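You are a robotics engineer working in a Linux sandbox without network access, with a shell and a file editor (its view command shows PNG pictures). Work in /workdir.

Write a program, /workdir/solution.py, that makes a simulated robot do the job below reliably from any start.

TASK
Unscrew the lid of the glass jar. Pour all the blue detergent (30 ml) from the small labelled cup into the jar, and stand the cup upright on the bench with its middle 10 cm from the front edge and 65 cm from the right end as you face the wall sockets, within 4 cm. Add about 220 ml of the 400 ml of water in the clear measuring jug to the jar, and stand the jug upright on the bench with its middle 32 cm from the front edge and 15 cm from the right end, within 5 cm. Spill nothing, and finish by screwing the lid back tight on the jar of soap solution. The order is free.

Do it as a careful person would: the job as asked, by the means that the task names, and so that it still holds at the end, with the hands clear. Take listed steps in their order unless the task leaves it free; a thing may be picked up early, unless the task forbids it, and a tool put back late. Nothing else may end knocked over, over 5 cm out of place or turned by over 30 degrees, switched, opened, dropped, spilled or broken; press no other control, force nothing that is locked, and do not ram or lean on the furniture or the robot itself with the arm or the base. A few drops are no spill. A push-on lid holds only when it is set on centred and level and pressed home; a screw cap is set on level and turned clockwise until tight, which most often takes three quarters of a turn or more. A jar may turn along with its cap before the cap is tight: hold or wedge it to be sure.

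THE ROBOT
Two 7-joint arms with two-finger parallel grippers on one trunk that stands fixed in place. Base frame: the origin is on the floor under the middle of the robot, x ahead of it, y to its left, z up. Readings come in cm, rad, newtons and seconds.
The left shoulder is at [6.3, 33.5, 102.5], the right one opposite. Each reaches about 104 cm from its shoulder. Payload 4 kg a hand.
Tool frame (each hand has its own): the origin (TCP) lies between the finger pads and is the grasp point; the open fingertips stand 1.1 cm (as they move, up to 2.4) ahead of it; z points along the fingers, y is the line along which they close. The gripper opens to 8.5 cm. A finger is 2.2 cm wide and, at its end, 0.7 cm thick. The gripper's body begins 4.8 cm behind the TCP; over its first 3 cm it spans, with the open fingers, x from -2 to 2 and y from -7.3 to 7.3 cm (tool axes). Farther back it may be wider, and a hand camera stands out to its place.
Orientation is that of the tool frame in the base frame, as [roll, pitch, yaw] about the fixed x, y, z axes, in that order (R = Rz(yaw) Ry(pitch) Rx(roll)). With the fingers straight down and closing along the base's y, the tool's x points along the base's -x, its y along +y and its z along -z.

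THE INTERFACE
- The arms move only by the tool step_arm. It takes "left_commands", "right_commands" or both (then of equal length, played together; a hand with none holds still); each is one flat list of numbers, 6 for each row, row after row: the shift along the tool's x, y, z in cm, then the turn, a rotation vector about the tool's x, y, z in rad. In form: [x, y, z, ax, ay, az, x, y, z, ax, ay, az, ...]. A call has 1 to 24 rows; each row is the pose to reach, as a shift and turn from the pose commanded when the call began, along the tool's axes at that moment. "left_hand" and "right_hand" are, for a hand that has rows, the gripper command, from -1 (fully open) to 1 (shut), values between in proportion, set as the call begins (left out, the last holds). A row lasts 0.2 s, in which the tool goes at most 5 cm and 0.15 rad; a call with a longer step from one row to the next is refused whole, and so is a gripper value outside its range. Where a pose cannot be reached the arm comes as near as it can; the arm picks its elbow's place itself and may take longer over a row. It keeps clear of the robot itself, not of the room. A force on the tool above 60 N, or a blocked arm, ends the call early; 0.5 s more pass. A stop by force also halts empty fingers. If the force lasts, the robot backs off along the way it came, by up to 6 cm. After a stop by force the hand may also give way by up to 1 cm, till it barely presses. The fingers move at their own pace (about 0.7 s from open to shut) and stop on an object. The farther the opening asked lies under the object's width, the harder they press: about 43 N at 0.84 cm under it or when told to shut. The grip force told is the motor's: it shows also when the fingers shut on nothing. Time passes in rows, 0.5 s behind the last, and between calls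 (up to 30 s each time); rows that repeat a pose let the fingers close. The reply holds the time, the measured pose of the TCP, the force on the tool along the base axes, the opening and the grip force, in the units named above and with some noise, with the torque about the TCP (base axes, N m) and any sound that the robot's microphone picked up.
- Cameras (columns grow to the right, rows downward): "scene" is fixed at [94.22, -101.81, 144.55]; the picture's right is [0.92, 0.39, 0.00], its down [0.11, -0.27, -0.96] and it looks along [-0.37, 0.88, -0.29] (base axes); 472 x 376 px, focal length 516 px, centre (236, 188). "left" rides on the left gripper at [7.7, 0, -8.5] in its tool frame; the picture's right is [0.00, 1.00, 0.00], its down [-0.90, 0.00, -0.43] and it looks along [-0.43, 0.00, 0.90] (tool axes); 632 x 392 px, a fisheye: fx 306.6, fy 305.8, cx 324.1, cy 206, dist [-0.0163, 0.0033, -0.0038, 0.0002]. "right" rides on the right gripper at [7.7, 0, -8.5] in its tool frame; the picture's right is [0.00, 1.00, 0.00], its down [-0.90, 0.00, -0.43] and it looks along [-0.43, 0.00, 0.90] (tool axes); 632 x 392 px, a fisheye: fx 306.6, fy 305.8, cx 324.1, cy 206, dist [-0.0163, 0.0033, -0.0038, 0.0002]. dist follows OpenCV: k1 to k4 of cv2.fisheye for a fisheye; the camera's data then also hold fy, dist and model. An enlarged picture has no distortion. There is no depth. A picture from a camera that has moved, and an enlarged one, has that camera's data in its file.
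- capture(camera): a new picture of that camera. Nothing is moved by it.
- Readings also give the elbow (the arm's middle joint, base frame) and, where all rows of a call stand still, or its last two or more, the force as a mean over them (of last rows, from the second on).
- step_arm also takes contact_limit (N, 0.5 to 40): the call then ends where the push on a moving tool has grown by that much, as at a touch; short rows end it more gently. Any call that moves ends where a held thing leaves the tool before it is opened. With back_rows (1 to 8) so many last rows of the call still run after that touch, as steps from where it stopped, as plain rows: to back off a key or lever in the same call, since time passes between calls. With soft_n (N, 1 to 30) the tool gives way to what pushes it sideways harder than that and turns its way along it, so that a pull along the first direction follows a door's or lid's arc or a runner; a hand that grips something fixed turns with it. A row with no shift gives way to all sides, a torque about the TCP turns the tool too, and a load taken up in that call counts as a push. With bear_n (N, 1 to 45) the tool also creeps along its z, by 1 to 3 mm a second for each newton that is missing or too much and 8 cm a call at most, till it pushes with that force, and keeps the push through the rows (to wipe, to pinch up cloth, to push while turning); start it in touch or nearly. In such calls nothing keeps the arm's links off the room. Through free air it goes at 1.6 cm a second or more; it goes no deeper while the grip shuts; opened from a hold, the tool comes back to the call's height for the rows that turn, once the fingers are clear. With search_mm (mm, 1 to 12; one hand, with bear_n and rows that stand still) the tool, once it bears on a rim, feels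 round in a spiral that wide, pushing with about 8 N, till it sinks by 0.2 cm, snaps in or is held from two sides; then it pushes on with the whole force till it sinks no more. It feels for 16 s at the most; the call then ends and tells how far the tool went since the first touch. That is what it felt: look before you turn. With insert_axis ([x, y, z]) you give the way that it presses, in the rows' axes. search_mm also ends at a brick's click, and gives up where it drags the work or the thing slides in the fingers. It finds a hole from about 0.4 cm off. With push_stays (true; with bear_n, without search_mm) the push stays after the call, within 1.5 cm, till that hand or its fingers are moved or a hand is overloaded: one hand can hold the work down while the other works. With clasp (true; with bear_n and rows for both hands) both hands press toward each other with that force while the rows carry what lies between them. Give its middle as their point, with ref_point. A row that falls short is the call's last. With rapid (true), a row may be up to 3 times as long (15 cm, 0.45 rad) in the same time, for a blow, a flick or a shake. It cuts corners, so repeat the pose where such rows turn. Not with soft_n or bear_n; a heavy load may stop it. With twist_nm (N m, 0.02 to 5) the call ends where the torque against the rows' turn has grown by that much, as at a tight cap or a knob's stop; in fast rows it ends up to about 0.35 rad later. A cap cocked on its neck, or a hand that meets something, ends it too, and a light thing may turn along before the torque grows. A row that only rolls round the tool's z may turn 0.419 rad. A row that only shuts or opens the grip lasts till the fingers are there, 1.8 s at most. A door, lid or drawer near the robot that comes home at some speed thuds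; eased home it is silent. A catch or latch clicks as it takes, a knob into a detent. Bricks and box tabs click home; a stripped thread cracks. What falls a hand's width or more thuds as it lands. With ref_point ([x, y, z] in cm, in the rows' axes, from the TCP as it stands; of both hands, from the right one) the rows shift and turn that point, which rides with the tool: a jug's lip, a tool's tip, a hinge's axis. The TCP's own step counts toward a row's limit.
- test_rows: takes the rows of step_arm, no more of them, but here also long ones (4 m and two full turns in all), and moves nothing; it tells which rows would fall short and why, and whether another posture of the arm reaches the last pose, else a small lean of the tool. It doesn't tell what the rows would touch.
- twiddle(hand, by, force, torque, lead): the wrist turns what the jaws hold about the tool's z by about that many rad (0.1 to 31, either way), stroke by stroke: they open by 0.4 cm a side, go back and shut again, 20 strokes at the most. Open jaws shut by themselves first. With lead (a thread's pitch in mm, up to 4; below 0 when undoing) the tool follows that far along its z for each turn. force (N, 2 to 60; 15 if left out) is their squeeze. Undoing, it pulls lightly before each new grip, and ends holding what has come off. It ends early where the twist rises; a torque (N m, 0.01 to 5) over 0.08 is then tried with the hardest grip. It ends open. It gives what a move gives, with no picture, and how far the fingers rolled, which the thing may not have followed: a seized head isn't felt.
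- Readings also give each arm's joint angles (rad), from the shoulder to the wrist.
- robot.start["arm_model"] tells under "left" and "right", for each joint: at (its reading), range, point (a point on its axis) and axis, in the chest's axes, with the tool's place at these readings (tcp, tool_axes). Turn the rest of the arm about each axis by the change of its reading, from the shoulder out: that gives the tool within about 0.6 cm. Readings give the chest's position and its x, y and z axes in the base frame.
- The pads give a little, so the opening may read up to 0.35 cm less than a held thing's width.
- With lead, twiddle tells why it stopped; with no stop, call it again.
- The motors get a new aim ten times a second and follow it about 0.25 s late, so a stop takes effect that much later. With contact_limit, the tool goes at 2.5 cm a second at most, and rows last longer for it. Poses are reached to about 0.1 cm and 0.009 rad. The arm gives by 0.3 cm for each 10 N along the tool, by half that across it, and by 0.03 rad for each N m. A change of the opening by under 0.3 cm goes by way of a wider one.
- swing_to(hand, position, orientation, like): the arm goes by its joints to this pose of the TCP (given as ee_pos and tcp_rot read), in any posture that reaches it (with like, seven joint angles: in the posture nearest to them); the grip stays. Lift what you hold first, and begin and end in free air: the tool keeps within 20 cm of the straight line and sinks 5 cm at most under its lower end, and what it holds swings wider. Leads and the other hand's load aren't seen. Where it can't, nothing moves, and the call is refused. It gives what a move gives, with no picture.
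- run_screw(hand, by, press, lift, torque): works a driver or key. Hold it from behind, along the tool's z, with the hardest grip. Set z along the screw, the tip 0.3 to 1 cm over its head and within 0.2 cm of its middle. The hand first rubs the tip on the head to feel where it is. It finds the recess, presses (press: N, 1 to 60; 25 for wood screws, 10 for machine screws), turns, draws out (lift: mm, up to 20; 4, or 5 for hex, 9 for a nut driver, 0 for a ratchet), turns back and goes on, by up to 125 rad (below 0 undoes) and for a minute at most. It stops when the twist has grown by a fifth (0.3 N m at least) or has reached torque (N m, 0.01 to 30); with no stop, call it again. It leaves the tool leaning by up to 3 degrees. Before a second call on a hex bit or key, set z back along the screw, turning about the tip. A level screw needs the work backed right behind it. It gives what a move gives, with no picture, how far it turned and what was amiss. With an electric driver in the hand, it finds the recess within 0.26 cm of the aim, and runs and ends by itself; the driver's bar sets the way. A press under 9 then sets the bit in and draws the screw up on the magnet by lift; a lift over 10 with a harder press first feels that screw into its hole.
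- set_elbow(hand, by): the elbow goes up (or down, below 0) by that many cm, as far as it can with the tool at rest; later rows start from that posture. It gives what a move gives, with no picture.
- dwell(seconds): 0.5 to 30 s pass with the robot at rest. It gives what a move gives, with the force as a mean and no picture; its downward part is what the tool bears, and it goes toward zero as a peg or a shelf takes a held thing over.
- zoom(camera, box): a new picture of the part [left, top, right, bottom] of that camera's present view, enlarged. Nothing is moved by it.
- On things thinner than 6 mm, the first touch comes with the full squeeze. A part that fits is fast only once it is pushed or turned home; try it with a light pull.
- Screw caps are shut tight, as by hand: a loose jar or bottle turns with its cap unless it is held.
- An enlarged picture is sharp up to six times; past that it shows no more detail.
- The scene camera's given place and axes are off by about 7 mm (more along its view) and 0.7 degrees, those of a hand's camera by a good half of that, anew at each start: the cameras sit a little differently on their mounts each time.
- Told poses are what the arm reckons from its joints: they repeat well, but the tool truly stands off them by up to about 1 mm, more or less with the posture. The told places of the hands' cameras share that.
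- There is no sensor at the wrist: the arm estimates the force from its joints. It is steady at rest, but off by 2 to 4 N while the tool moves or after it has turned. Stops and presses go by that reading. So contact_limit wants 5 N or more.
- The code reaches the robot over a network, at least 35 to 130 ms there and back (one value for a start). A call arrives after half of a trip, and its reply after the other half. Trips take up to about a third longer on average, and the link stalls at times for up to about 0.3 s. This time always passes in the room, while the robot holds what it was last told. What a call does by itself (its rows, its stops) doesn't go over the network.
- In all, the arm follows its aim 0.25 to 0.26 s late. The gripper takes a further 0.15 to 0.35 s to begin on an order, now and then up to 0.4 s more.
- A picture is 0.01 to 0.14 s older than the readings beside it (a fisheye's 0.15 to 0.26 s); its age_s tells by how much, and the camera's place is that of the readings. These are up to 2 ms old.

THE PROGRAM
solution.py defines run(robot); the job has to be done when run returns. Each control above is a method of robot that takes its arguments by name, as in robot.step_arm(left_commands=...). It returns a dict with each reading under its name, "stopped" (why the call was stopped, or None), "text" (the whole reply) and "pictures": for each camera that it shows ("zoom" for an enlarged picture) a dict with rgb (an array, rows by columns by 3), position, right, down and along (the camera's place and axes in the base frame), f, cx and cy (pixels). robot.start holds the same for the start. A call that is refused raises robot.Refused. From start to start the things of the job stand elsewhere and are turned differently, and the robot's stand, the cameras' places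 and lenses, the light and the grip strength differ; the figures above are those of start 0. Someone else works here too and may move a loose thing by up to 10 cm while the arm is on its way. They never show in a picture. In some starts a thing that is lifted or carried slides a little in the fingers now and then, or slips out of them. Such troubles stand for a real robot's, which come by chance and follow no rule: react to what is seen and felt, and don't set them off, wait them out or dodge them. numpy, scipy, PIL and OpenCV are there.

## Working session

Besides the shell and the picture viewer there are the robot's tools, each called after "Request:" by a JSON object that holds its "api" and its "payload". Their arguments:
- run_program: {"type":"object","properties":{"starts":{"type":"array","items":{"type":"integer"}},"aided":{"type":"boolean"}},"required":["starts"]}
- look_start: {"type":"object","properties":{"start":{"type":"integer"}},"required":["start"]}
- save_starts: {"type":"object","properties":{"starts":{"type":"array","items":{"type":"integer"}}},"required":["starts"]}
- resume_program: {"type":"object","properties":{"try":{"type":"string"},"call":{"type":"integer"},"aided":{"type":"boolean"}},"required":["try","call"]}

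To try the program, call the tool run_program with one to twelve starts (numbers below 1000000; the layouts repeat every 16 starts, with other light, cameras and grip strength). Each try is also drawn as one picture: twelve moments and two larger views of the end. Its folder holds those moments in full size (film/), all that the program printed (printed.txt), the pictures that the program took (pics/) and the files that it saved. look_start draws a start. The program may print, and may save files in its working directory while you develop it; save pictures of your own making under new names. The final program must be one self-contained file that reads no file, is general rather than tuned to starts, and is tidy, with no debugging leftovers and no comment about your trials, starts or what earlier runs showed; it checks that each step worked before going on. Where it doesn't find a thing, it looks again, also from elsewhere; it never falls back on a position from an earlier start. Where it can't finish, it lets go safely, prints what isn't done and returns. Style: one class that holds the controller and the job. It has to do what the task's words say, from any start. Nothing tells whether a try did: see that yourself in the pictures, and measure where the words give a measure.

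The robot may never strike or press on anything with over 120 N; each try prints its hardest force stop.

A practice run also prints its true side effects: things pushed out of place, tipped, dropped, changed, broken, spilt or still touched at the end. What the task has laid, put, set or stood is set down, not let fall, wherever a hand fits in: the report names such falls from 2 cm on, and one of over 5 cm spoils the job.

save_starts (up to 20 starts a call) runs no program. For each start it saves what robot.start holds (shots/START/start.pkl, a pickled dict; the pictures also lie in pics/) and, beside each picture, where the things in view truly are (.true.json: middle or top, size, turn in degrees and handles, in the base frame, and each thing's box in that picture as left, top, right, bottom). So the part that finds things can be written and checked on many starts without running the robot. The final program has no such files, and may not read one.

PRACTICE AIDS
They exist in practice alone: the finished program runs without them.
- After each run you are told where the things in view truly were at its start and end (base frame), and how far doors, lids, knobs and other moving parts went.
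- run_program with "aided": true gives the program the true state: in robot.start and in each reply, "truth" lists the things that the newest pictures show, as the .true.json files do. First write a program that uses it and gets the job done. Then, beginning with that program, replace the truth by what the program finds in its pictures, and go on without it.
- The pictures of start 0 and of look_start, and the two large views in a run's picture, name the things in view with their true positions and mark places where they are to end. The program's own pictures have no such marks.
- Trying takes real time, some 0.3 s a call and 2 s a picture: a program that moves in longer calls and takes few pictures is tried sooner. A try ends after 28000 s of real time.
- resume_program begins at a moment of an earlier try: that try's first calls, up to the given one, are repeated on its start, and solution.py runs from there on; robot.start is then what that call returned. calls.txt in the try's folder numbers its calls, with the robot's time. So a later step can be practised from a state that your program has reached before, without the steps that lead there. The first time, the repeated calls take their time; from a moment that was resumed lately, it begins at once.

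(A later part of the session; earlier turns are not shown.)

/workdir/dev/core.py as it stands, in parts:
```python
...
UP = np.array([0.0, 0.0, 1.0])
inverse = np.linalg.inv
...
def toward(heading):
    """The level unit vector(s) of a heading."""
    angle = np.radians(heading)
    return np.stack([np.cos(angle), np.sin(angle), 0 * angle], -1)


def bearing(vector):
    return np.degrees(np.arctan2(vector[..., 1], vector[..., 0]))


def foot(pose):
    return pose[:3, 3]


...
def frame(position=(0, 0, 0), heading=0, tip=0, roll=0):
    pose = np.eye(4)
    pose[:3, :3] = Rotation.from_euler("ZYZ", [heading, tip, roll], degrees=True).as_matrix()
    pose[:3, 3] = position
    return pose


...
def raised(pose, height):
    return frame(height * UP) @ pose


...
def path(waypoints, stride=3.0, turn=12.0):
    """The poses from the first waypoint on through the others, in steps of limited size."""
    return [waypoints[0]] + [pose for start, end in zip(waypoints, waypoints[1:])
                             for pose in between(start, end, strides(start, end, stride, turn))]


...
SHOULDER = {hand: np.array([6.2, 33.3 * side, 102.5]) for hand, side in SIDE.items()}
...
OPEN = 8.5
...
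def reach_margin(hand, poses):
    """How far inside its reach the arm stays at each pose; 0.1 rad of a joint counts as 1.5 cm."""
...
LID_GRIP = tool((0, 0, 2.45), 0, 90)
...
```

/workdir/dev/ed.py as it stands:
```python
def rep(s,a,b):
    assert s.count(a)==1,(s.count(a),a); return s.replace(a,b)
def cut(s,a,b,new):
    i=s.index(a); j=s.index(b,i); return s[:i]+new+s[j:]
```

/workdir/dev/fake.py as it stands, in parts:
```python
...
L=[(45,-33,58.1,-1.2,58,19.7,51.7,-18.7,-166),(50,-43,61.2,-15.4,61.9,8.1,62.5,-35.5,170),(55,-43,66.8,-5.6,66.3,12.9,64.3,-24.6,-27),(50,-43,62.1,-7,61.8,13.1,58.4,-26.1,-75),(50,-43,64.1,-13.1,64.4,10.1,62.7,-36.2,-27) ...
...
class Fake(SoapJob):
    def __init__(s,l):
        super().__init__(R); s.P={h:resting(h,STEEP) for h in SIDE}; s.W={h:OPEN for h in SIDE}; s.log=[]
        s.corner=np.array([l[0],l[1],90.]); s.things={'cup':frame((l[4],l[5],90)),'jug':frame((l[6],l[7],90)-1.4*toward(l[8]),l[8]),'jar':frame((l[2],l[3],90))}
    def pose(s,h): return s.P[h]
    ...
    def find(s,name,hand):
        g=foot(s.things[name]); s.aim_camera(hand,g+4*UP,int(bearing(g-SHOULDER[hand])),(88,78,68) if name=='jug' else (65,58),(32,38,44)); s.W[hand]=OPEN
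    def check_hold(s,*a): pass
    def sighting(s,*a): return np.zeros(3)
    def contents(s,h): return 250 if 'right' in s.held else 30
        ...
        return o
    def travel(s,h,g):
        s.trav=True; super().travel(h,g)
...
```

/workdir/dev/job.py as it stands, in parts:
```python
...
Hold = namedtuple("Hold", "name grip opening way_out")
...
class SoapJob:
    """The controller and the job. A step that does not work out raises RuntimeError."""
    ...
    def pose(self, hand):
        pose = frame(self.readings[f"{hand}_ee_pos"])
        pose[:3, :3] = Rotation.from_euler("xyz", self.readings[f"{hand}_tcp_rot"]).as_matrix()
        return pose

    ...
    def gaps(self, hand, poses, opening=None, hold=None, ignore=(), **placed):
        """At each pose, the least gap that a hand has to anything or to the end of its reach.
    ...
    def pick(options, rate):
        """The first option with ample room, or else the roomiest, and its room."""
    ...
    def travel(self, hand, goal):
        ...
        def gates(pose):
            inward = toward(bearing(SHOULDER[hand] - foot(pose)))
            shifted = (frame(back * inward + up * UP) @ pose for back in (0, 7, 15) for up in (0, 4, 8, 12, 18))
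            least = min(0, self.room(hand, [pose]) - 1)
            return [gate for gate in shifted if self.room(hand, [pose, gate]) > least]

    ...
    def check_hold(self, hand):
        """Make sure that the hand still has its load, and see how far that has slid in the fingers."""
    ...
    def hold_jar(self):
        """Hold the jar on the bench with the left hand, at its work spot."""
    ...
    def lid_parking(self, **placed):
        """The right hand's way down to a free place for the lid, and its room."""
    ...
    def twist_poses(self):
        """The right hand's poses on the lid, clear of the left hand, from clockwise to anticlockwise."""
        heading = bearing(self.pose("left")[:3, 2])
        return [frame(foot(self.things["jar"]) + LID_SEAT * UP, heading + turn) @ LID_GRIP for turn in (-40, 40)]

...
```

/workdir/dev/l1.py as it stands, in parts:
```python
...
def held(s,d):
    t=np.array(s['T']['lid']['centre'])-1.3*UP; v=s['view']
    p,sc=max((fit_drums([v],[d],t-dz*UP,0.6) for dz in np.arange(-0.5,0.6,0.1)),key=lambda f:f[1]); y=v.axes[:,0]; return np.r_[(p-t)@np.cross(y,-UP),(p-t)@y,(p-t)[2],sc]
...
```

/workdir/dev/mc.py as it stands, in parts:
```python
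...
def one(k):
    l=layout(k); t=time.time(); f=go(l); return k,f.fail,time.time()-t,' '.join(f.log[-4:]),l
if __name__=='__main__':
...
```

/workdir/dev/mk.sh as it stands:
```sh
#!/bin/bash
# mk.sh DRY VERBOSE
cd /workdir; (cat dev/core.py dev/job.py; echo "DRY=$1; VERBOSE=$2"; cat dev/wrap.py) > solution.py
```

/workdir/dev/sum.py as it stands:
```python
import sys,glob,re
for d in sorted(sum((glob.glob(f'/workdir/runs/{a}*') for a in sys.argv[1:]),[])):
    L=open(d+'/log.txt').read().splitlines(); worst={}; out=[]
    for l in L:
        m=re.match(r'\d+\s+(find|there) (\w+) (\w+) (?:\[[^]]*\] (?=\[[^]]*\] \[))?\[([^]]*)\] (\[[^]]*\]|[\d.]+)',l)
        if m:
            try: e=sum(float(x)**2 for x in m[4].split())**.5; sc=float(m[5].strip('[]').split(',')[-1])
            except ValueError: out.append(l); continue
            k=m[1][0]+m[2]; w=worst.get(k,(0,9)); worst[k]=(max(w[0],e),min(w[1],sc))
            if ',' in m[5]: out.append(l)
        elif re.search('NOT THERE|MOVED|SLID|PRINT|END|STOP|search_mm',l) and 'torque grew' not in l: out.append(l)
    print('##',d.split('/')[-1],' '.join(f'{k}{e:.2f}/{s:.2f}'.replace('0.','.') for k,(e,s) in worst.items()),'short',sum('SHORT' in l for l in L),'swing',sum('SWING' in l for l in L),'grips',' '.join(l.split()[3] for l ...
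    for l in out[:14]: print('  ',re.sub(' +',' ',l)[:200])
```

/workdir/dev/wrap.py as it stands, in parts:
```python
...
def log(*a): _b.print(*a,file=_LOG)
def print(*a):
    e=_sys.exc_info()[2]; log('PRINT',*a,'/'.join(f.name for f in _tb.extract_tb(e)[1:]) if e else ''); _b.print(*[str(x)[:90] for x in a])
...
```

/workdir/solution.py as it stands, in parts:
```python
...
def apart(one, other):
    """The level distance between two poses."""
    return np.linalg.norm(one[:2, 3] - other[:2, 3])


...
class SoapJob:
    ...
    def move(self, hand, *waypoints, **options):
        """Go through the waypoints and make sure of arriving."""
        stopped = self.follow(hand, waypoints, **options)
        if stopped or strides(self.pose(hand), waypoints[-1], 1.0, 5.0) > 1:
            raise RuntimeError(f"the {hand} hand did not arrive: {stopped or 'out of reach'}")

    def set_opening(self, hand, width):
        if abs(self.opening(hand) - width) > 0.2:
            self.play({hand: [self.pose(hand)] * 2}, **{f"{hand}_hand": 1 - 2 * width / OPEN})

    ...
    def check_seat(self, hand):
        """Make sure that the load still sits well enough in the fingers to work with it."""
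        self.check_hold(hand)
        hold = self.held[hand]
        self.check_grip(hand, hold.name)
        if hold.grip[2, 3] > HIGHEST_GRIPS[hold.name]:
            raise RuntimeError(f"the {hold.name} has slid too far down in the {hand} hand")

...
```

Request:
{"api": "run_program", "payload": {"starts": [170,176,178,180,182,183,187,191], "aided": true}}

```text
start 170: the program ran to its end; ended at 126 s after 92 calls; force stops 0; side effects: coin jar was pushed out of place; coin jar is still touched; coin jar/cap is still touched; picture: runs/031_start170/film.png
truly, at the start (base frame, cm): coin jar middle [62.8, 6.0, 94.2], turned -134.0 degrees; detergent cup middle [61.0, 21.2, 93.5], turned 141.0 degrees; measuring jug middle [62.4, -27.4, 97.2], turned 177.0 degrees; lid middle [62.8, 6.0, 98.7], turned -134.0 degrees; spray bottle trigger middle [73.3, 24.5, 112.5], turned to -0.0 degrees (shut 0.0, open 20.0)
truly, at the end (base frame, cm): coin jar middle [57.6, 3.3, 94.2], turned -127.0 degrees; detergent cup middle [61.0, 21.2, 93.5], turned 141.0 degrees; measuring jug middle [58.6, -19.5, 97.2], turned -41.0 degrees; lid middle [57.7, 3.4, 103.7], turned -64.0 degrees; bath start key middle [78.2, 2.5, 94.6], slid to -0.0 (shut 0.0, open 0.3); right side bench drawer middle [69.4, 9.1, 77.8], slid to 0.0 (shut 0.0, open 41.5); spray bottle trigger middle [73.3, 24.5, 112.5], turned to -0.0 degrees (shut 0.0, open 20.0); bath lid middle [85.0, 8.0, 105.0], turned -90.0 degrees; ultrasonic bath middle [85.0, 8.0, 96.8], turned -90.0 degrees; spray bottle middle [77.0, 24.5, 103.5], turned 0.0 degrees; test stand speed knob middle [76.2, 36.5, 93.9], turned to 0.0 degrees (shut 0.0, open 270.0)
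truly, parts that move: spray bottle trigger turns from 0 (shut) to 20 (open) degrees: -0 at the start, -0 to -0 on the way, -0 at the end; test stand speed knob turns from 0 (shut) to 270 (open) degrees: 0 at the start, 0 to 0 on the way, 0 at the end; bath start key slides from 0 (shut) to 3 (open) mm: -0 at the start, -0 to -0 on the way, -0 at the end; test flywheel turns from 0 (shut) to 360 (open) degrees: -0 at the start, -0 to -0 on the way, -0 at the end; test stand run key slides from 0 (shut) to 3 (open) mm: -0 at the start, -0 to -0 on the way, -0 at the end; right side bench drawer slides from 0 (shut) to 415 (open) mm: 0 at the start, 0 to 0 on the way, 0 at the end
Setback: the right hand finds no free way
Setback: the right hand finds no free way
Setback: the right hand finds no free way
Setback: the right hand finds no free way
Setback: the right hand finds no free way
Setback: the right hand finds no free way
Not done: opening the jar, pouring the detergent, standing the cup in its place, pouring the water,

start 176: the program ran to its end; ended at 451 s after 304 calls; force stops 0; side effects: none; picture: runs/031_start176/film.png
truly, at the start (base frame, cm): coin jar middle [58.1, -1.2, 94.2], turned -48.0 degrees; detergent cup middle [58.0, 19.7, 93.5], turned -85.0 degrees; measuring jug middle [51.7, -18.7, 97.2], turned -166.0 degrees; lid middle [58.1, -1.2, 98.7], turned -48.0 degrees; spray bottle trigger middle [68.3, 24.5, 112.5], turned to -0.0 degrees (shut 0.0, open 20.0); spray bottle middle [72.0, 24.5, 103.5], turned 0.0 degrees
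truly, at the end (base frame, cm): coin jar middle [58.1, -1.2, 94.2], turned -48.0 degrees; detergent cup middle [54.6, 32.0, 93.5], turned -85.0 degrees; measuring jug middle [76.9, -19.5, 97.2], turned -80.0 degrees; spray bottle trigger middle [68.3, 24.5, 112.5], turned to -0.0 degrees (shut 0.0, open 20.0); spray bottle middle [72.0, 24.5, 103.5], turned 0.0 degrees; test stand speed knob middle [71.2, 36.5, 93.9], turned to 0.0 degrees (shut 0.0, open 270.0); test flywheel middle [80.0, 44.0, 100.0], turned to -0.0 degrees (shut 0.0, open 360.0); sponge middle [57.1, 55.0, 91.6]; motor test stand middle [80.0, 44.0, 94.2], turned -90.0 degrees; lid middle [58.1, -1.2, 98.7], turned -50.0 degrees; bath lid middle [80.0, 8.0, 105.0], turned -90.0 degrees
truly, parts that move: spray bottle trigger turns from 0 (shut) to 20 (open) degrees: -0 at the start, -0 to -0 on the way, -0 at the end; test stand speed knob turns from 0 (shut) to 270 (open) degrees: 0 at the start, 0 to 0 on the way, 0 at the end; bath start key slides from 0 (shut) to 3 (open) mm: -0 at the start, -0 to -0 on the way, -0 at the end; test stand run key slides from 0 (shut) to 3 (open) mm: -0 at the start, -0 to -0 on the way, -0 at the end; test flywheel turns from 0 (shut) to 360 (open) degrees: -0 at the start, -0 to -0 on the way, -0 at the end; right side bench drawer slides from 0 (shut) to 415 (open) mm: 0 at the start, 0 to 0 on the way, 0 at the end; kitchen scale tare button slides from 0 (shut) to 2 (open) mm: -0 at the start, -0 to -0 on the way, -0 at the end
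Done, with 216 ml of water in the jar.

start 178: the program ran to its end; ended at 450 s after 295 calls; force stops 0; side effects: none; picture: runs/031_start178/film.png
truly, at the start (base frame, cm): coin jar middle [66.8, -5.6, 94.2], turned -146.0 degrees; detergent cup middle [66.3, 12.9, 93.5], turned 176.0 degrees; measuring jug middle [64.3, -24.6, 97.2], turned -27.0 degrees; lid middle [66.8, -5.6, 98.7], turned -146.0 degrees; spray bottle trigger middle [78.3, 14.5, 112.5], turned to -0.0 degrees (shut 0.0, open 20.0)
truly, at the end (base frame, cm): coin jar middle [66.7, -5.7, 94.2], turned -148.0 degrees; detergent cup middle [65.0, 22.2, 93.5], turned 166.0 degrees; measuring jug middle [87.3, -29.2, 97.2], turned -79.0 degrees; sponge middle [67.1, 45.0, 91.6]; spray bottle trigger middle [78.3, 14.5, 112.5], turned to -0.0 degrees (shut 0.0, open 20.0); test stand run key middle [81.7, 33.1, 94.3], slid to -0.0 (shut 0.0, open 0.3); kitchen scale tare button middle [63.4, 60.5, 91.9], slid to -0.0 (shut 0.0, open 0.2); lid middle [66.7, -5.7, 98.7], turned -154.0 degrees; test stand speed knob middle [81.2, 26.5, 93.9], turned to 0.0 degrees (shut 0.0, open 270.0); spray bottle middle [82.0, 14.5, 103.5], turned 0.0 degrees; test flywheel middle [90.0, 34.0, 100.0], turned to -0.0 degrees (shut 0.0, open 360.0)
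truly, parts that move: spray bottle trigger turns from 0 (shut) to 20 (open) degrees: -0 at the start, -0 to -0 on the way, -0 at the end; test stand speed knob turns from 0 (shut) to 270 (open) degrees: 0 at the start, 0 to 0 on the way, 0 at the end; test stand run key slides from 0 (shut) to 3 (open) mm: -0 at the start, -0 to -0 on the way, -0 at the end; bath start key slides from 0 (shut) to 3 (open) mm: -0 at the start, -0 to -0 on the way, -0 at the end; test flywheel turns from 0 (shut) to 360 (open) degrees: -0 at the start, -0 to -0 on the way, -0 at the end; right side bench drawer slides from 0 (shut) to 415 (open) mm: 0 at the start, 0 to 0 on the way, 0 at the end; kitchen scale tare button slides from 0 (shut) to 2 (open) mm: -0 at the start, -0 to -0 on the way, -0 at the end
Done, with 218 ml of water in the jar.

start 180: the program ran to its end; ended at 438 s after 297 calls; force stops 0; side effects: none; picture: runs/031_start180/film.png
truly, at the start (base frame, cm): coin jar middle [64.1, -13.1, 94.2], turned 64.0 degrees; detergent cup middle [64.4, 10.1, 93.5], turned 63.0 degrees; measuring jug middle [62.7, -36.2, 97.2], turned -27.0 degrees; spray bottle trigger middle [73.3, 14.5, 112.5], turned to -0.0 degrees (shut 0.0, open 20.0); lid middle [64.1, -13.1, 98.7], turned 64.0 degrees
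truly, at the end (base frame, cm): coin jar middle [64.1, -13.3, 94.2], turned 62.0 degrees; detergent cup middle [60.3, 21.9, 93.5], turned 52.0 degrees; measuring jug middle [82.3, -29.7, 97.2], turned -79.0 degrees; spray bottle trigger middle [73.3, 14.5, 112.5], turned to -0.0 degrees (shut 0.0, open 20.0); sponge middle [62.1, 45.0, 91.6]; lid middle [64.1, -13.3, 98.7], turned 81.0 degrees; test stand run key middle [76.7, 33.1, 94.3], slid to -0.0 (shut 0.0, open 0.3); test stand speed knob middle [76.2, 26.5, 93.9], turned to 0.0 degrees (shut 0.0, open 270.0); kitchen scale tare button middle [58.4, 60.5, 91.9], slid to -0.0 (shut 0.0, open 0.2); test flywheel middle [85.0, 34.0, 100.0], turned to -0.0 degrees (shut 0.0, open 360.0); spray bottle middle [77.0, 14.5, 103.5], turned 0.0 degrees; motor test stand middle [85.0, 34.0, 94.2], turned -90.0 degrees; kitchen scale middle [67.0, 66.0, 90.9], turned -90.0 degrees
truly, parts that move: spray bottle trigger turns from 0 (shut) to 20 (open) degrees: -0 at the start, -0 to -0 on the way, -0 at the end; test stand speed knob turns from 0 (shut) to 270 (open) degrees: 0 at the start, 0 to 0 on the way, 0 at the end; bath start key slides from 0 (shut) to 3 (open) mm: -0 at the start, -0 to -0 on the way, -0 at the end; test flywheel turns from 0 (shut) to 360 (open) degrees: -0 at the start, -0 to -0 on the way, -0 at the end; test stand run key slides from 0 (shut) to 3 (open) mm: -0 at the start, -0 to -0 on the way, -0 at the end; right side bench drawer slides from 0 (shut) to 415 (open) mm: 0 at the start, 0 to 0 on the way, 0 at the end; kitchen scale tare button slides from 0 (shut) to 2 (open) mm: -0 at the start, -0 to -0 on the way, -0 at the end
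Done, with 219 ml of water in the jar.

start 182: the program ran to its end; ended at 454 s after 304 calls; force stops 0; side effects: none; picture: runs/031_start182/film.png
truly, at the start (base frame, cm): coin jar middle [62.1, 3.0, 94.2], turned -90.0 degrees; detergent cup middle [59.1, 19.5, 93.5], turned 54.0 degrees; measuring jug middle [65.7, -14.0, 97.2], turned -113.0 degrees; lid middle [62.1, 3.0, 98.7], turned -90.0 degrees; spray bottle trigger middle [73.3, 24.5, 112.5], turned to -0.0 degrees (shut 0.0, open 20.0)
truly, at the end (base frame, cm): coin jar middle [62.1, 2.7, 94.2], turned -91.0 degrees; detergent cup middle [60.1, 31.7, 93.5], turned 54.0 degrees; measuring jug middle [82.5, -19.6, 97.2], turned -80.0 degrees; spray bottle trigger middle [73.3, 24.5, 112.5], turned to -0.0 degrees (shut 0.0, open 20.0); spray bottle middle [77.0, 24.5, 103.5], turned 0.0 degrees; test stand speed knob middle [76.2, 36.5, 93.9], turned to 0.0 degrees (shut 0.0, open 270.0); sponge middle [62.1, 55.0, 91.6]; test flywheel middle [85.0, 44.0, 100.0], turned to -0.0 degrees (shut 0.0, open 360.0); lid middle [62.1, 2.7, 98.7], turned 8.0 degrees; motor test stand middle [85.0, 44.0, 94.2], turned -90.0 degrees
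truly, parts that move: spray bottle trigger turns from 0 (shut) to 20 (open) degrees: -0 at the start, -0 to -0 on the way, -0 at the end; test stand speed knob turns from 0 (shut) to 270 (open) degrees: 0 at the start, 0 to 0 on the way, 0 at the end; bath start key slides from 0 (shut) to 3 (open) mm: -0 at the start, -0 to -0 on the way, -0 at the end; test flywheel turns from 0 (shut) to 360 (open) degrees: -0 at the start, -0 to -0 on the way, -0 at the end; test stand run key slides from 0 (shut) to 3 (open) mm: -0 at the start, -0 to -0 on the way, -0 at the end; right side bench drawer slides from 0 (shut) to 415 (open) mm: 0 at the start, 0 to 0 on the way, 0 at the end; kitchen scale tare button slides from 0 (shut) to 2 (open) mm: -0 at the start, -0 to -0 on the way, -0 at the end
Done, with 218 ml of water in the jar.

start 183: the program ran to its end; ended at 459 s after 296 calls; force stops 0; side effects: none; picture: runs/031_start183/film.png
truly, at the start (base frame, cm): coin jar middle [69.4, -3.2, 94.2], turned 100.0 degrees; detergent cup middle [66.2, 18.9, 93.5], turned -137.0 degrees; measuring jug middle [64.8, -18.1, 97.2], turned -88.0 degrees; lid middle [69.4, -3.2, 98.7], turned 100.0 degrees; spray bottle trigger middle [78.3, 19.5, 112.5], turned to -0.0 degrees (shut 0.0, open 20.0)
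truly, at the end (base frame, cm): coin jar middle [69.4, -3.3, 94.2], turned 100.0 degrees; detergent cup middle [65.1, 27.4, 93.5], turned -148.0 degrees; measuring jug middle [87.2, -24.1, 97.2], turned -80.0 degrees; spray bottle trigger middle [78.3, 19.5, 112.5], turned to -0.0 degrees (shut 0.0, open 20.0); sponge middle [67.1, 50.0, 91.6]; test stand run key middle [81.7, 38.1, 94.3], slid to -0.0 (shut 0.0, open 0.3); test stand speed knob middle [81.2, 31.5, 93.9], turned to 0.0 degrees (shut 0.0, open 270.0); spray bottle middle [82.0, 19.5, 103.5], turned 0.0 degrees; lid middle [69.4, -3.3, 98.7], turned 118.0 degrees; kitchen scale tare button middle [63.4, 65.5, 91.9], slid to -0.0 (shut 0.0, open 0.2)
truly, parts that move: spray bottle trigger turns from 0 (shut) to 20 (open) degrees: -0 at the start, -0 to -0 on the way, -0 at the end; test stand speed knob turns from 0 (shut) to 270 (open) degrees: 0 at the start, 0 to 0 on the way, 0 at the end; test stand run key slides from 0 (shut) to 3 (open) mm: -0 at the start, -0 to -0 on the way, -0 at the end; bath start key slides from 0 (shut) to 3 (open) mm: -0 at the start, -0 to -0 on the way, -0 at the end; test flywheel turns from 0 (shut) to 360 (open) degrees: -0 at the start, -0 to -0 on the way, -0 at the end; right side bench drawer slides from 0 (shut) to 415 (open) mm: 0 at the start, 0 to 0 on the way, 0 at the end; kitchen scale tare button slides from 0 (shut) to 2 (open) mm: -0 at the start, -0 to -0 on the way, -0 at the end
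Done, with 219 ml of water in the jar.

start 187: the program ran to its end; ended at 428 s after 292 calls; force stops 0; side effects: none; picture: runs/031_start187/film.png
truly, at the start (base frame, cm): coin jar middle [58.0, -4.3, 94.2], turned 158.0 degrees; detergent cup middle [59.7, 12.9, 93.5], turned 56.0 degrees; measuring jug middle [55.4, -31.2, 97.2], turned 127.0 degrees; lid middle [58.0, -4.3, 98.7], turned 158.0 degrees; spray bottle trigger middle [68.3, 14.5, 112.5], turned to -0.0 degrees (shut 0.0, open 20.0); spray bottle middle [72.0, 14.5, 103.5], turned 0.0 degrees
truly, at the end (base frame, cm): coin jar middle [58.0, -4.4, 94.2], turned 157.0 degrees; detergent cup middle [54.8, 22.0, 93.5], turned -4.0 degrees; measuring jug middle [76.5, -29.3, 97.2], turned -77.0 degrees; spray bottle trigger middle [68.3, 14.5, 112.5], turned to -0.0 degrees (shut 0.0, open 20.0); sponge middle [57.1, 45.0, 91.6]; test stand run key middle [71.7, 33.1, 94.3], slid to -0.0 (shut 0.0, open 0.3); test stand speed knob middle [71.2, 26.5, 93.9], turned to 0.0 degrees (shut 0.0, open 270.0); test flywheel middle [80.0, 34.0, 100.0], turned to -0.0 degrees (shut 0.0, open 360.0); spray bottle middle [72.0, 14.5, 103.5], turned 0.0 degrees; kitchen scale tare button middle [53.4, 60.5, 91.9], slid to -0.0 (shut 0.0, open 0.2); motor test stand middle [80.0, 34.0, 94.2], turned -90.0 degrees; lid middle [58.0, -4.4, 98.7], turned 172.0 degrees; kitchen scale middle [62.0, 66.0, 90.9], turned -90.0 degrees; bath start key middle [73.2, -7.5, 94.6], slid to -0.0 (shut 0.0, open 0.3)
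truly, parts that move: spray bottle trigger turns from 0 (shut) to 20 (open) degrees: -0 at the start, -0 to -0 on the way, -0 at the end; test stand speed knob turns from 0 (shut) to 270 (open) degrees: 0 at the start, 0 to 0 on the way, 0 at the end; test stand run key slides from 0 (shut) to 3 (open) mm: -0 at the start, -0 to -0 on the way, -0 at the end; bath start key slides from 0 (shut) to 3 (open) mm: -0 at the start, -0 to -0 on the way, -0 at the end; test flywheel turns from 0 (shut) to 360 (open) degrees: -0 at the start, -0 to -0 on the way, -0 at the end; right side bench drawer slides from 0 (shut) to 415 (open) mm: 0 at the start, 0 to 0 on the way, 0 at the end; kitchen scale tare button slides from 0 (shut) to 2 (open) mm: -0 at the start, -0 to -0 on the way, -0 at the end
Done, with 218 ml of water in the jar.

start 191: the program ran to its end; ended at 457 s after 304 calls; force stops 0; side effects: none; picture: runs/031_start191/film.png
truly, at the start (base frame, cm): coin jar middle [67.0, -5.5, 94.2], turned 50.0 degrees; detergent cup middle [67.8, 18.0, 93.5], turned 150.0 degrees; measuring jug middle [63.9, -26.8, 97.2], turned -173.0 degrees; lid middle [67.0, -5.5, 98.7], turned 50.0 degrees; spray bottle trigger middle [78.3, 19.5, 112.5], turned to -0.0 degrees (shut 0.0, open 20.0)
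truly, at the end (base frame, cm): coin jar middle [66.6, -5.3, 94.2], turned 58.0 degrees; detergent cup middle [64.9, 26.9, 93.5], turned 140.0 degrees; measuring jug middle [87.2, -24.2, 97.2], turned -79.0 degrees; spray bottle trigger middle [78.3, 19.5, 112.5], turned to -0.0 degrees (shut 0.0, open 20.0); sponge middle [67.1, 50.0, 91.6]; test stand run key middle [81.7, 38.1, 94.3], slid to -0.0 (shut 0.0, open 0.3); test stand speed knob middle [81.2, 31.5, 93.9], turned to 0.0 degrees (shut 0.0, open 270.0); spray bottle middle [82.0, 19.5, 103.5], turned 0.0 degrees; lid middle [66.6, -5.3, 98.7], turned -4.0 degrees; test flywheel middle [90.0, 39.0, 100.0], turned to -0.0 degrees (shut 0.0, open 360.0); kitchen scale tare button middle [63.4, 65.5, 91.9], slid to -0.0 (shut 0.0, open 0.2)
truly, parts that move: spray bottle trigger turns from 0 (shut) to 20 (open) degrees: -0 at the start, -0 to -0 on the way, -0 at the end; test stand speed knob turns from 0 (shut) to 270 (open) degrees: 0 at the start, 0 to 0 on the way, 0 at the end; test flywheel turns from 0 (shut) to 360 (open) degrees: -0 at the start, -0 to -0 on the way, -0 at the end; bath start key slides from 0 (shut) to 3 (open) mm: -0 at the start, -0 to -0 on the way, -0 at the end; test stand run key slides from 0 (shut) to 3 (open) mm: -0 at the start, -0 to -0 on the way, -0 at the end; right side bench drawer slides from 0 (shut) to 415 (open) mm: 0 at the start, 0 to 0 on the way, 0 at the end; kitchen scale tare button slides from 0 (shut) to 2 (open) mm: -0 at the start, -0 to -0 on the way, -0 at the end
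Done, with 219 ml of water in the jar.
```

```bash
cd /workdir; sed -i "s/' '.join(l.split('level')\[1\].strip() for l in L if ' level \[' in l))/' '.join(l.split('[')[1].split()[0] for l in L if ' level [' in l)[20:])/" dev/sum.py; python3 dev/sum.py 031
```

```text
## 031_start170 fcup.07/.78 fjug.32/.80 fjar.08/.86 tjug.17/.80 tjar.37/.73 short 0 swing 0 grips 2.21 7.88 8.0 lev 
   88 SLID jar [-0.57 0.05 0.26] tilt 0 w 7.8 open_jar/unscrew
   88 SLID lid [-0.19 -0.07 1.25] tilt 0 w 7.92 open_jar/unscrew
   PRINT Setback: the right hand finds no free way open_jar/unscrew/put_down/lower/travel
   PRINT Setback: the right hand finds no free way free_hands/put_down/lower/travel
   PRINT Setback: the right hand finds no free way free_hands/put_down/lower/travel
   PRINT Setback: the right hand finds no free way free_hands/put_down/lower/travel
   PRINT Setback: the right hand finds no free way free_hands/put_down/lower/travel
   PRINT Setback: the right hand finds no free way free_hands/put_down/lower/travel
   PRINT Not done: opening the jar, pouring the detergent, standing the cup in its place, pouring the water, standing the jug in its place, shutting the jar, the last check 
   END 125.3 261 [ 50. -32.25 90. ] False
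## 031_start176 fcup.08/.76 fjug.18/.76 fjar.25/.55 tjug.18/.51 tjar.20/.55 tcup.12/.73 tlid.16/.83 short 0 swing 1 grips 2.21 7.96 8.0 4.68 1.05 7.96 7.96 lev 08 4.08 5.34 5.36 6.3 6.3
   55 SLID jug [ 8.7 -0.08 3.37] tilt 0 w 2.21 open_jar/arrange_jug
   277 SLID lid [-0.04 0.02 1. ] tilt 0 w 7.96 shut_jar/screw_on
   PRINT Done, with 216 ml of water in the jar. 
   END 451.1 1137 [ 44.75 -33. 90. ] True
## 031_start178 fcup.11/.74 fjug.11/.76 fjar.15/.65 tjug.30/.52 tjar.17/.60 tcup.12/.73 tlid.01/.84 short 0 swing 1 grips 2.21 7.84 7.95 4.68 1.04 7.84 8.01 lev 4.06 4.06 5.4 5.4 6.36 6.36
   PRINT Done, with 218 ml of water in the jar. 
   END 450.3 1114 [ 55. -42.75 90. ] True
## 031_start180 fcup.13/.77 fjug.14/.73 fjar.20/.69 tjug.29/.50 tjar.24/.61 tcup.15/.76 tlid.19/.82 short 0 swing 1 grips 2.2 7.92 7.84 4.6 1.04 7.92 7.84 lev 96 3.96 5.38 5.38 6.4 6.38
   PRINT Done, with 219 ml of water in the jar. 
   END 438.4 1102 [ 50.25 -43.25 90. ] True
## 031_start182 fcup.13/.78 fjug.14/.74 fjar.22/.58 tjug.34/.33 tjar.23/.58 tcup.11/.76 tlid.24/.83 short 4 swing 0 grips 2.21 7.85 7.97 4.61 1.03 7.87 7.97 lev 02 4.02 5.38 5.36 6.36 6.36
   PRINT Done, with 218 ml of water in the jar. 
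   END 453.9 1189 [ 50. -33.25 90. ] True
## 031_start183 fcup.04/.77 fjug.17/.74 fjar.33/.64 tjug.33/.49 tjar.30/.55 tcup.11/.69 tlid.22/.83 short 0 swing 1 grips 2.21 7.97 7.99 4.63 1.03 7.97 7.99 lev 3.98 3.98 5.48 5.48 6.36 6.38
   PRINT Done, with 219 ml of water in the jar. 
   END 458.9 1186 [ 55. -37.75 90. ] True
## 031_start187 fcup.10/.76 fjug.26/.74 fjar.28/.59 tjug.36/.47 tjar.28/.61 tcup.09/.74 tlid.25/.79 short 0 swing 0 grips 2.2 7.84 7.91 4.65 1.05 7.84 7.91 lev 4.12 4.12 5.36 5.34 6.36 6.34
   215 SLID jug [-5.6 6.09 -0.17] tilt 3 w 1.05 pour_water/over_jar
   PRINT Done, with 218 ml of water in the jar. 
   END 428.2 1139 [ 44.75 -43. 90. ] True
## 031_start191 fcup.20/.77 fjug.20/.75 fjar.21/.64 tjug.30/.46 tjar.48/.62 tcup.30/.73 tlid.08/.84 short 0 swing 1 grips 2.16 7.92 7.99 4.68 1.03 7.85 7.97 lev 3.84 3.88 5.36 5.36 6.38 6.38
   89 SLID jar [-0.65 0.03 0.01] tilt 0 w 7.8 open_jar/unscrew
   89 SLID lid [-0.25 -0.05 1.31] tilt 0 w 7.87 open_jar/unscrew
   202 SLID jug [-5.74 6.15 0.38] tilt 62 w 1.03 pour_water/pour_stages
   226 SLID jug [-5.52 6.18 0.4 ] tilt 0 w 1.03 pour_water/over_jar
   267 SLID lid [ 0.1 -0.08 1.38] tilt 0 w 7.97 shut_jar/take_lid/lift
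   PRINT Done, with 219 ml of water in the jar. 
   END 457.2 1177 [ 54.75 -37.75 90. ] True
```

```bash
cd /workdir/dev; grep -E "find|hold" ../runs/031_start170/log.txt | cut -c1-110 | head -9; cat > t1.py <<'E'
from fake import *
f=Fake(L[10]); f.corner=np.array([50,-32.25,90]); f.things['jug']=frame((57.5,-18.4,90),-41); f.things['jar']=frame((62.8,6,90))
f.hold_jar(); print(f.log, foot(f.things['jar'])); np.set_printoptions(precision=1)
for p in((57.6,3.3),(57.7,3.4),(57.55,3.35),(57.8,3.2)):
    f.things.pop('lid',0); f.things['jar']=frame((*p,90)); way,room=f.lid_parking(); print(foot(way[0]),bearing(way[0][:3,0]),room)
    t,l=f.twist_poses()
    f.held['right']=Hold('lid',LID_GRIP,OPEN,[]); f.W['right']=7.9; f.things['lid']=way[-1]@inverse(LID_GRIP)
    f.P['right']=s=raised(l,5); g=raised(way[-1],3.5)
    for u in (8,12):
        P=np.array(path([s,raised(g,u),g])); print(u,f.gaps('right',P),'reach',reach_margin('right',P),'noleft',f.gaps('right',P,ignore=('left',)),sep='\n   ')
    try: f.travel('right',g); print('ok')
    except RuntimeError as e: print(e); break
E
python3 t1.py
```

```text
22   find cup left [61.   21.27] [0.   0.07] [0.78] 
28   find jug right [ 63.82 -27.31] [0.02 0.16] [0.8] (array([177. ,   0.2]), 177.0)
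32   find jar right [62.74  6.05] [-0.06  0.05] [0.87] 
60   find jug right [ 57.35 -18.32] [-0.19  0.26] [0.8] (array([-41.5 ,   0.46]), -41.0)
73    inhand jar [-0.52 -0.06  0.59] tilt 0 w 7.88 open_jar/unscrew/hold_jar/close_on/set_opening
73    inhand lid [ 3.92 -0.06 -0.19] tilt 0 w 7.88 open_jar/unscrew/hold_jar/close_on/set_opening
78   find jar right [57.87  3.32] [-0.03  0.02] [0.86] 
92   hold lid seen [-0.23  0.1  -0.25] err [-0.06  0.2  -0.18] tilt 0 0.79
PRINT Setback: the right hand finds no free way open_jar/unscrew/put_down/lower/travel
['jar@0/10'] [57.5  3.2 90. ]
[66.  -7.2 97.5] 7.016709298534876e-15 2.2103774279494557
8
   [0.3 1.5 1.3 1.  0.6 0.1 1.3 2.4 2.3]
   reach
   [1.6 1.5 1.3 1.  0.6 0.1 1.3 2.4 3.3]
   noleft
   [1.6 1.5 1.3 1.  0.6 0.1 1.3 2.4 2.3]
12
   [ 0.3  1.2  0.6 -0.1 -0.9 -1.7 -0.6  0.5  1.5  2.4  2.3]
   reach
   [ 1.6  1.2  0.6 -0.1 -0.9 -1.7 -0.6  0.5  1.5  2.5  3.3]
   noleft
   [ 1.6  1.2  0.6 -0.1 -0.9 -1.7 -0.6  0.5  1.5  2.4  2.3]
ok
[66.  -7.2 97.5] 7.016709298534876e-15 2.2103774279494557
8
   [0.4 1.4 1.3 1.  0.6 0.1 1.3 2.4 2.3]
   reach
   [1.5 1.4 1.3 1.  0.6 0.1 1.3 2.4 3.3]
   noleft
   [1.5 1.4 1.3 1.  0.6 0.1 1.3 2.4 2.3]
12
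   [ 0.4  1.1  0.5 -0.1 -0.9 -1.7 -0.6  0.5  1.5  2.4  2.3]
   reach
   [ 1.5  1.1  0.5 -0.1 -0.9 -1.7 -0.6  0.5  1.5  2.5  3.3]
   noleft
   [ 1.5  1.1  0.5 -0.1 -0.9 -1.7 -0.6  0.5  1.5  2.4  2.3]
ok
[66.  -7.2 97.5] 7.016709298534876e-15 2.2103774279494557
8
   [0.2 1.5 1.3 1.  0.6 0.1 1.3 2.4 2.3]
   reach
   [1.6 1.5 1.3 1.  0.6 0.1 1.3 2.4 3.3]
   noleft
   [1.6 1.5 1.3 1.  0.6 0.1 1.3 2.4 2.3]
12
   [ 0.2  1.2  0.6 -0.1 -0.9 -1.7 -0.6  0.5  1.5  2.4  2.3]
   reach
   [ 1.6  1.2  0.6 -0.1 -0.9 -1.7 -0.6  0.5  1.5  2.5  3.3]
   noleft
   [ 1.6  1.2  0.6 -0.1 -0.9 -1.7 -0.6  0.5  1.5  2.4  2.3]
ok
[66.  -7.2 97.5] 7.016709298534876e-15 2.2103774279494557
8
   [0.5 1.5 1.3 1.  0.6 0.1 1.3 2.4 2.3]
   reach
   [1.5 1.5 1.3 1.  0.6 0.1 1.3 2.4 3.3]
   noleft
   [1.5 1.5 1.3 1.  0.6 0.1 1.3 2.4 2.3]
12
   [ 0.5  1.1  0.5 -0.1 -0.9 -1.7 -0.6  0.5  1.5  2.4  2.3]
   reach
   [ 1.5  1.1  0.5 -0.1 -0.9 -1.7 -0.6  0.5  1.5  2.5  3.3]
   noleft
   [ 1.5  1.1  0.5 -0.1 -0.9 -1.7 -0.6  0.5  1.5  2.4  2.3]
ok
```

```bash
cd /workdir/dev; cat > t2.py <<'E'
from ed import *
s=open('job.py').read()
s=cut(s,'''            inward = toward(bearing(SHOULDER[hand] - foot(pose)))''','''            least = min(0''','''            """Poses above this one and nearer the shoulder. An upright hand leans as it rises, to gain reach."""
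            inward, lean = bearing(SHOULDER[hand] - foot(pose)), 0.8 * (pose[2, 2] < -0.98)
            shifted = (frame(foot(pose) + back * toward(inward) + up * UP, inward, lean * up, -inward)
                       @ frame(-foot(pose)) @ pose for back in (0, 7, 15) for up in (0, 4, 8, 12, 18))
''')
open('job.py','w').write(s)
f=open('fake.py').read()
f=rep(f,"(32,38,44)); s.W[hand]=OPEN","(32,38,44)); s.W[hand]=OPEN\n        s.things[name]=frame(np.r_[s.rng.normal(0,.25,2),0])@s.things[name]@frame(heading=s.rng.normal(0,1.5))")
f=rep(f,"s.log=[]\n","s.log=[]; s.rng=np.random.default_rng(int(abs(sum(l))*1000)); s.worst=(9,'')\n")
f=rep(f,"    def check_hold(s,*a): pass","    def check_hold(s,h):\n        x=s.held[h]; s.held[h]=x._replace(grip=frame(s.rng.normal(0,.1,3)+(0,0,.05))@x.grip)")
f=rep(f,"return np.zeros(3)","return np.r_[s.rng.normal(0,.2,2),0]")
f=rep(f,"    def travel(s,h,g):",'''    def pick(s,o,r):
        x=SoapJob.pick(o,r); fr=sys._getframe(1)
        if fr.f_code.co_name in('travel','choose') or fr.f_back.f_code.co_name in('unscrew','plan'):
            import traceback; s.worst=min(s.worst,(round(float(x[1]),2),'/'.join(f.name for f in traceback.extract_stack()[-7:-1])))
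        return x
    def travel(s,h,g):''')
open('fake.py','w').write(f)
m=open('mc.py').read()
m=rep(m,"' '.join(f.log[-4:]),l","' '.join(f.log[-4:]),l,f.worst")
m+='''    W={}
    for r in R:
        if r[5][0]<1.2: W.setdefault((r[5][1],r[0]%16),[]).append(r[5][0])
    for k,v in sorted(W.items(),key=lambda kv:min(kv[1]))[:16]: print(k,len(v),min(v))
'''
open('mc.py','w').write(m)
E
python3 t2.py; timeout 570 python3 mc.py 256 0.15 0
```

```text
0 of 256 fail; slowest 4.620183229446411
('attempt/pour_water/take_jug/reach_for/<lambda>/choose', 13) 1 0.82
('go/run/attempt/open_jar/unscrew/lid_parking', 8) 2 0.87
('go/run/attempt/open_jar/unscrew/lid_parking', 4) 1 0.94
('go/run/attempt/open_jar/unscrew/lid_parking', 9) 1 0.99
```

```bash
cd /workdir/dev; cat > inject.py <<'E'

class Hurt(Dev):
    done=set()
    def once(s,k):
        if k in s.done: return False
        s.done.add(k); return True
    def reach_for(s,hand,name,opening,plan):
        if not (name=='jar' and hand=='right') and s.once((name,opening,s.water>100)):
            rng=np.random.default_rng(int(s.readings['clock']*10))
            for _ in range(50):
                d=rng.uniform(3,9)*toward(rng.uniform(0,360)); p=frame(d)@s.things[name]; q=foot(p)-s.corner
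                if 5<q[0]<18 and q[1]>6 and all(apart(p,o)>10.5 for n,o in s.things.items() if n!=name): s.things[name]=p; log(s.n,'PRINT inject move',name,d); break
        return super().reach_for(hand,name,opening,plan)
    def lift(s,hand,height):
        h=s.held[hand]
        if h.name!='jug' and s.once((h.name,'drop',s.water>100)):
            if height>3.6: s.move(hand,raised(s.pose(hand),1.2),stride=1)
            log(s.n,'PRINT inject drop',h.name); s.set_opening(hand,h.opening); s.move(hand,raised(s.pose(hand),height),stride=1); s.set_opening(hand,0); return s.check_seat(hand)
        return super().lift(hand,height)
Dev=Hurt
E
./mk.sh 0 0; cat inject.py >> ../solution.py; (python3 mc.py 320 0.2 10 > /tmp/mc1.txt 2>&1 &)
```

```text
(no output)
```

Request:
{"api": "run_program", "payload": {"starts": [170,204,201,194], "aided": true}}

```text
start 170: the program ran to its end; ended at 824 s after 603 calls; force stops 0; side effects: coin jar was pushed out of place; picture: runs/032_start170/film.png
truly, at the start (base frame, cm): coin jar middle [62.8, 6.0, 94.2], turned -134.0 degrees; detergent cup middle [61.0, 21.2, 93.5], turned 141.0 degrees; measuring jug middle [62.4, -27.4, 97.2], turned 177.0 degrees; lid middle [62.8, 6.0, 98.7], turned -134.0 degrees; spray bottle trigger middle [73.3, 24.5, 112.5], turned to -0.0 degrees (shut 0.0, open 20.0)
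truly, at the end (base frame, cm): coin jar middle [58.0, 2.9, 94.2], turned -132.0 degrees; detergent cup middle [61.1, 21.6, 93.5], turned 140.0 degrees; measuring jug middle [58.3, -19.5, 97.2], turned -41.0 degrees; spray bottle trigger middle [73.3, 24.5, 112.5], turned to -0.0 degrees (shut 0.0, open 20.0); spray bottle middle [77.0, 24.5, 103.5], turned 0.0 degrees; test stand speed knob middle [76.2, 36.5, 93.9], turned to 0.0 degrees (shut 0.0, open 270.0); sponge middle [62.1, 55.0, 91.6]; test stand run key middle [76.7, 43.1, 94.3], slid to -0.0 (shut 0.0, open 0.3); test flywheel middle [85.0, 44.0, 100.0], turned to -0.0 degrees (shut 0.0, open 360.0); motor test stand middle [85.0, 44.0, 94.2], turned -90.0 degrees; lid middle [65.9, -7.7, 91.3], turned 3.0 degrees
truly, parts that move: spray bottle trigger turns from 0 (shut) to 20 (open) degrees: -0 at the start, -0 to -0 on the way, -0 at the end; test stand speed knob turns from 0 (shut) to 270 (open) degrees: 0 at the start, 0 to 0 on the way, 0 at the end; bath start key slides from 0 (shut) to 3 (open) mm: -0 at the start, -0 to -0 on the way, -0 at the end; test flywheel turns from 0 (shut) to 360 (open) degrees: -0 at the start, -0 to -0 on the way, -0 at the end; test stand run key slides from 0 (shut) to 3 (open) mm: -0 at the start, -0 to -0 on the way, -0 at the end; right side bench drawer slides from 0 (shut) to 415 (open) mm: 0 at the start, 0 to 0 on the way, 0 at the end; kitchen scale tare button slides from 0 (shut) to 2 (open) mm: -0 at the start, -0 to -0 on the way, -0 at the end
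Setback: the lid has slipped out of the right hand
Setback: the cup has slipped out of the left hand
Setback: the wrist cannot pour from this posture
Setback: the wrist cannot pour from this posture
Setback: the wrist cannot pour from this posture
Setback: the wrist cannot pour from this posture
Setback: the wrist cannot pour from this posture
Not done: pouring the detergent, standing the cup in its place, pouring the water, standing the jug

start 204: the program ran to its end; ended at 742 s after 597 calls; force stops 0; side effects: none; picture: runs/032_start204/film.png
truly, at the start (base frame, cm): coin jar middle [58.8, -1.1, 94.2], turned -169.0 degrees; detergent cup middle [56.0, 16.8, 93.5], turned 93.0 degrees; measuring jug middle [60.6, -22.9, 97.2], turned -161.0 degrees; lid middle [58.8, -1.1, 98.7], turned -169.0 degrees; spray bottle trigger middle [68.3, 19.5, 112.5], turned to -0.0 degrees (shut 0.0, open 20.0)
truly, at the end (base frame, cm): coin jar middle [58.5, -1.2, 94.2], turned -164.0 degrees; detergent cup middle [56.1, 16.8, 93.5], turned 98.0 degrees; measuring jug middle [61.5, -31.1, 97.2], turned -65.0 degrees; spray bottle trigger middle [68.3, 19.5, 112.5], turned to -0.0 degrees (shut 0.0, open 20.0); test stand run key middle [71.7, 38.1, 94.3], slid to -0.0 (shut 0.0, open 0.3); sponge middle [57.1, 50.0, 91.6]; test stand speed knob middle [71.2, 31.5, 93.9], turned to 0.0 degrees (shut 0.0, open 270.0); spray bottle middle [72.0, 19.5, 103.5], turned 0.0 degrees; test flywheel middle [80.0, 39.0, 100.0], turned to -0.0 degrees (shut 0.0, open 360.0); lid middle [57.7, -14.1, 91.3], turned -135.0 degrees; motor test stand middle [80.0, 39.0, 94.2], turned -90.0 degrees; kitchen scale tare button middle [53.4, 65.5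, 91.9], slid to -0.0 (shut 0.0, open 0.2)
truly, parts that move: spray bottle trigger turns from 0 (shut) to 20 (open) degrees: -0 at the start, -0 to -0 on the way, -0 at the end; test stand speed knob turns from 0 (shut) to 270 (open) degrees: 0 at the start, 0 to 0 on the way, 0 at the end; test stand run key slides from 0 (shut) to 3 (open) mm: -0 at the start, -0 to -0 on the way, -0 at the end; bath start key slides from 0 (shut) to 3 (open) mm: -0 at the start, -0 to -0 on the way, -0 at the end; test flywheel turns from 0 (shut) to 360 (open) degrees: -0 at the start, -0 to -0 on the way, -0 at the end; right side bench drawer slides from 0 (shut) to 415 (open) mm: 0 at the start, 0 to 0 on the way, 0 at the end; kitchen scale tare button slides from 0 (shut) to 2 (open) mm: -0 at the start, -0 to -0 on the way, -0 at the end
Setback: the lid has slipped out of the right hand
Setback: the cup has slipped out of the left hand
Setback: the wrist cannot pour from this posture
Setback: the wrist cannot pour from this posture
Setback: the wrist cannot pour from this posture
Setback: the wrist cannot pour from this posture
Setback: the wrist cannot pour from this posture
Not done: pouring the detergent, standing the cup in its place, pouring the water, standing the jug

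start 201: the program ran to its end; ended at 841 s after 608 calls; force stops 0; side effects: none; picture: runs/032_start201/film.png
truly, at the start (base frame, cm): coin jar middle [61.7, -12.5, 94.2], turned -63.0 degrees; detergent cup middle [63.7, 9.0, 93.5], turned -35.0 degrees; measuring jug middle [63.1, -36.2, 97.2], turned -172.0 degrees; spray bottle trigger middle [73.3, 14.5, 112.5], turned to -0.0 degrees (shut 0.0, open 20.0); lid middle [61.7, -12.5, 98.7], turned -63.0 degrees
truly, at the end (base frame, cm): coin jar middle [61.8, -13.2, 94.2], turned -73.0 degrees; detergent cup middle [60.3, 22.1, 93.5], turned -57.0 degrees; measuring jug middle [82.4, -29.4, 97.2], turned -79.0 degrees; spray bottle trigger middle [73.3, 14.5, 112.5], turned to -0.0 degrees (shut 0.0, open 20.0); sponge middle [62.1, 45.0, 91.6]; lid middle [61.8, -13.2, 98.7], turned 102.0 degrees; test stand run key middle [76.7, 33.1, 94.3], slid to -0.0 (shut 0.0, open 0.3); test stand speed knob middle [76.2, 26.5, 93.9], turned to 0.0 degrees (shut 0.0, open 270.0); test flywheel middle [85.0, 34.0, 100.0], turned to -0.0 degrees (shut 0.0, open 360.0); kitchen scale tare button middle [58.4, 60.5, 91.9], slid to -0.0 (shut 0.0, open 0.2); spray bottle middle [77.0, 14.5, 103.5], turned 0.0 degrees; motor test stand middle [85.0, 34.0, 94.2], turned -90.0 degrees; kitchen scale middle [67.0, 66.0, 90.9], turned -90.0 degrees
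truly, parts that move: spray bottle trigger turns from 0 (shut) to 20 (open) degrees: -0 at the start, -0 to -0 on the way, -0 at the end; test stand speed knob turns from 0 (shut) to 270 (open) degrees: 0 at the start, 0 to 0 on the way, 0 at the end; test stand run key slides from 0 (shut) to 3 (open) mm: -0 at the start, -0 to -0 on the way, -0 at the end; bath start key slides from 0 (shut) to 3 (open) mm: -0 at the start, -0 to -0 on the way, -0 at the end; test flywheel turns from 0 (shut) to 360 (open) degrees: -0 at the start, -0 to -0 on the way, -0 at the end; right side bench drawer slides from 0 (shut) to 415 (open) mm: 0 at the start, 0 to 0 on the way, 0 at the end; kitchen scale tare button slides from 0 (shut) to 2 (open) mm: -0 at the start, -0 to -0 on the way, -0 at the end
Setback: the lid has slipped out of the right hand
Setback: the cup has slipped out of the left hand
Setback: the lid has slipped out of the right hand
Done, with 217 ml of water in the jar.

start 194: the program ran to its end; ended at 807 s after 597 calls; force stops 0; side effects: none; picture: runs/032_start194/film.png
truly, at the start (base frame, cm): coin jar middle [66.8, -5.6, 94.2], turned -146.0 degrees; detergent cup middle [66.3, 12.9, 93.5], turned 176.0 degrees; measuring jug middle [64.3, -24.6, 97.2], turned -27.0 degrees; lid middle [66.8, -5.6, 98.7], turned -146.0 degrees; spray bottle trigger middle [78.3, 14.5, 112.5], turned to -0.0 degrees (shut 0.0, open 20.0)
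truly, at the end (base frame, cm): coin jar middle [66.7, -5.5, 94.2], turned -147.0 degrees; detergent cup middle [64.7, 21.6, 93.5], turned 166.0 degrees; measuring jug middle [86.9, -29.7, 97.2], turned -79.0 degrees; sponge middle [67.1, 45.0, 91.6]; spray bottle trigger middle [78.3, 14.5, 112.5], turned to -0.0 degrees (shut 0.0, open 20.0); test stand run key middle [81.7, 33.1, 94.3], slid to -0.0 (shut 0.0, open 0.3); kitchen scale tare button middle [63.4, 60.5, 91.9], slid to -0.0 (shut 0.0, open 0.2); test stand speed knob middle [81.2, 26.5, 93.9], turned to 0.0 degrees (shut 0.0, open 270.0); lid middle [66.7, -5.5, 98.7], turned -68.0 degrees; spray bottle middle [82.0, 14.5, 103.5], turned 0.0 degrees; test flywheel middle [90.0, 34.0, 100.0], turned to -0.0 degrees (shut 0.0, open 360.0)
truly, parts that move: spray bottle trigger turns from 0 (shut) to 20 (open) degrees: -0 at the start, -0 to -0 on the way, -0 at the end; test stand speed knob turns from 0 (shut) to 270 (open) degrees: 0 at the start, 0 to 0 on the way, 0 at the end; test stand run key slides from 0 (shut) to 3 (open) mm: -0 at the start, -0 to -0 on the way, -0 at the end; bath start key slides from 0 (shut) to 3 (open) mm: -0 at the start, -0 to -0 on the way, -0 at the end; test flywheel turns from 0 (shut) to 360 (open) degrees: -0 at the start, -0 to -0 on the way, -0 at the end; right side bench drawer slides from 0 (shut) to 415 (open) mm: 0 at the start, 0 to 0 on the way, 0 at the end; kitchen scale tare button slides from 0 (shut) to 2 (open) mm: -0 at the start, -0 to -0 on the way, -0 at the end
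Setback: the lid has slipped out of the right hand
Setback: the cup has slipped out of the left hand
Setback: the lid has slipped out of the right hand
Done, with 218 ml of water in the jar.
```

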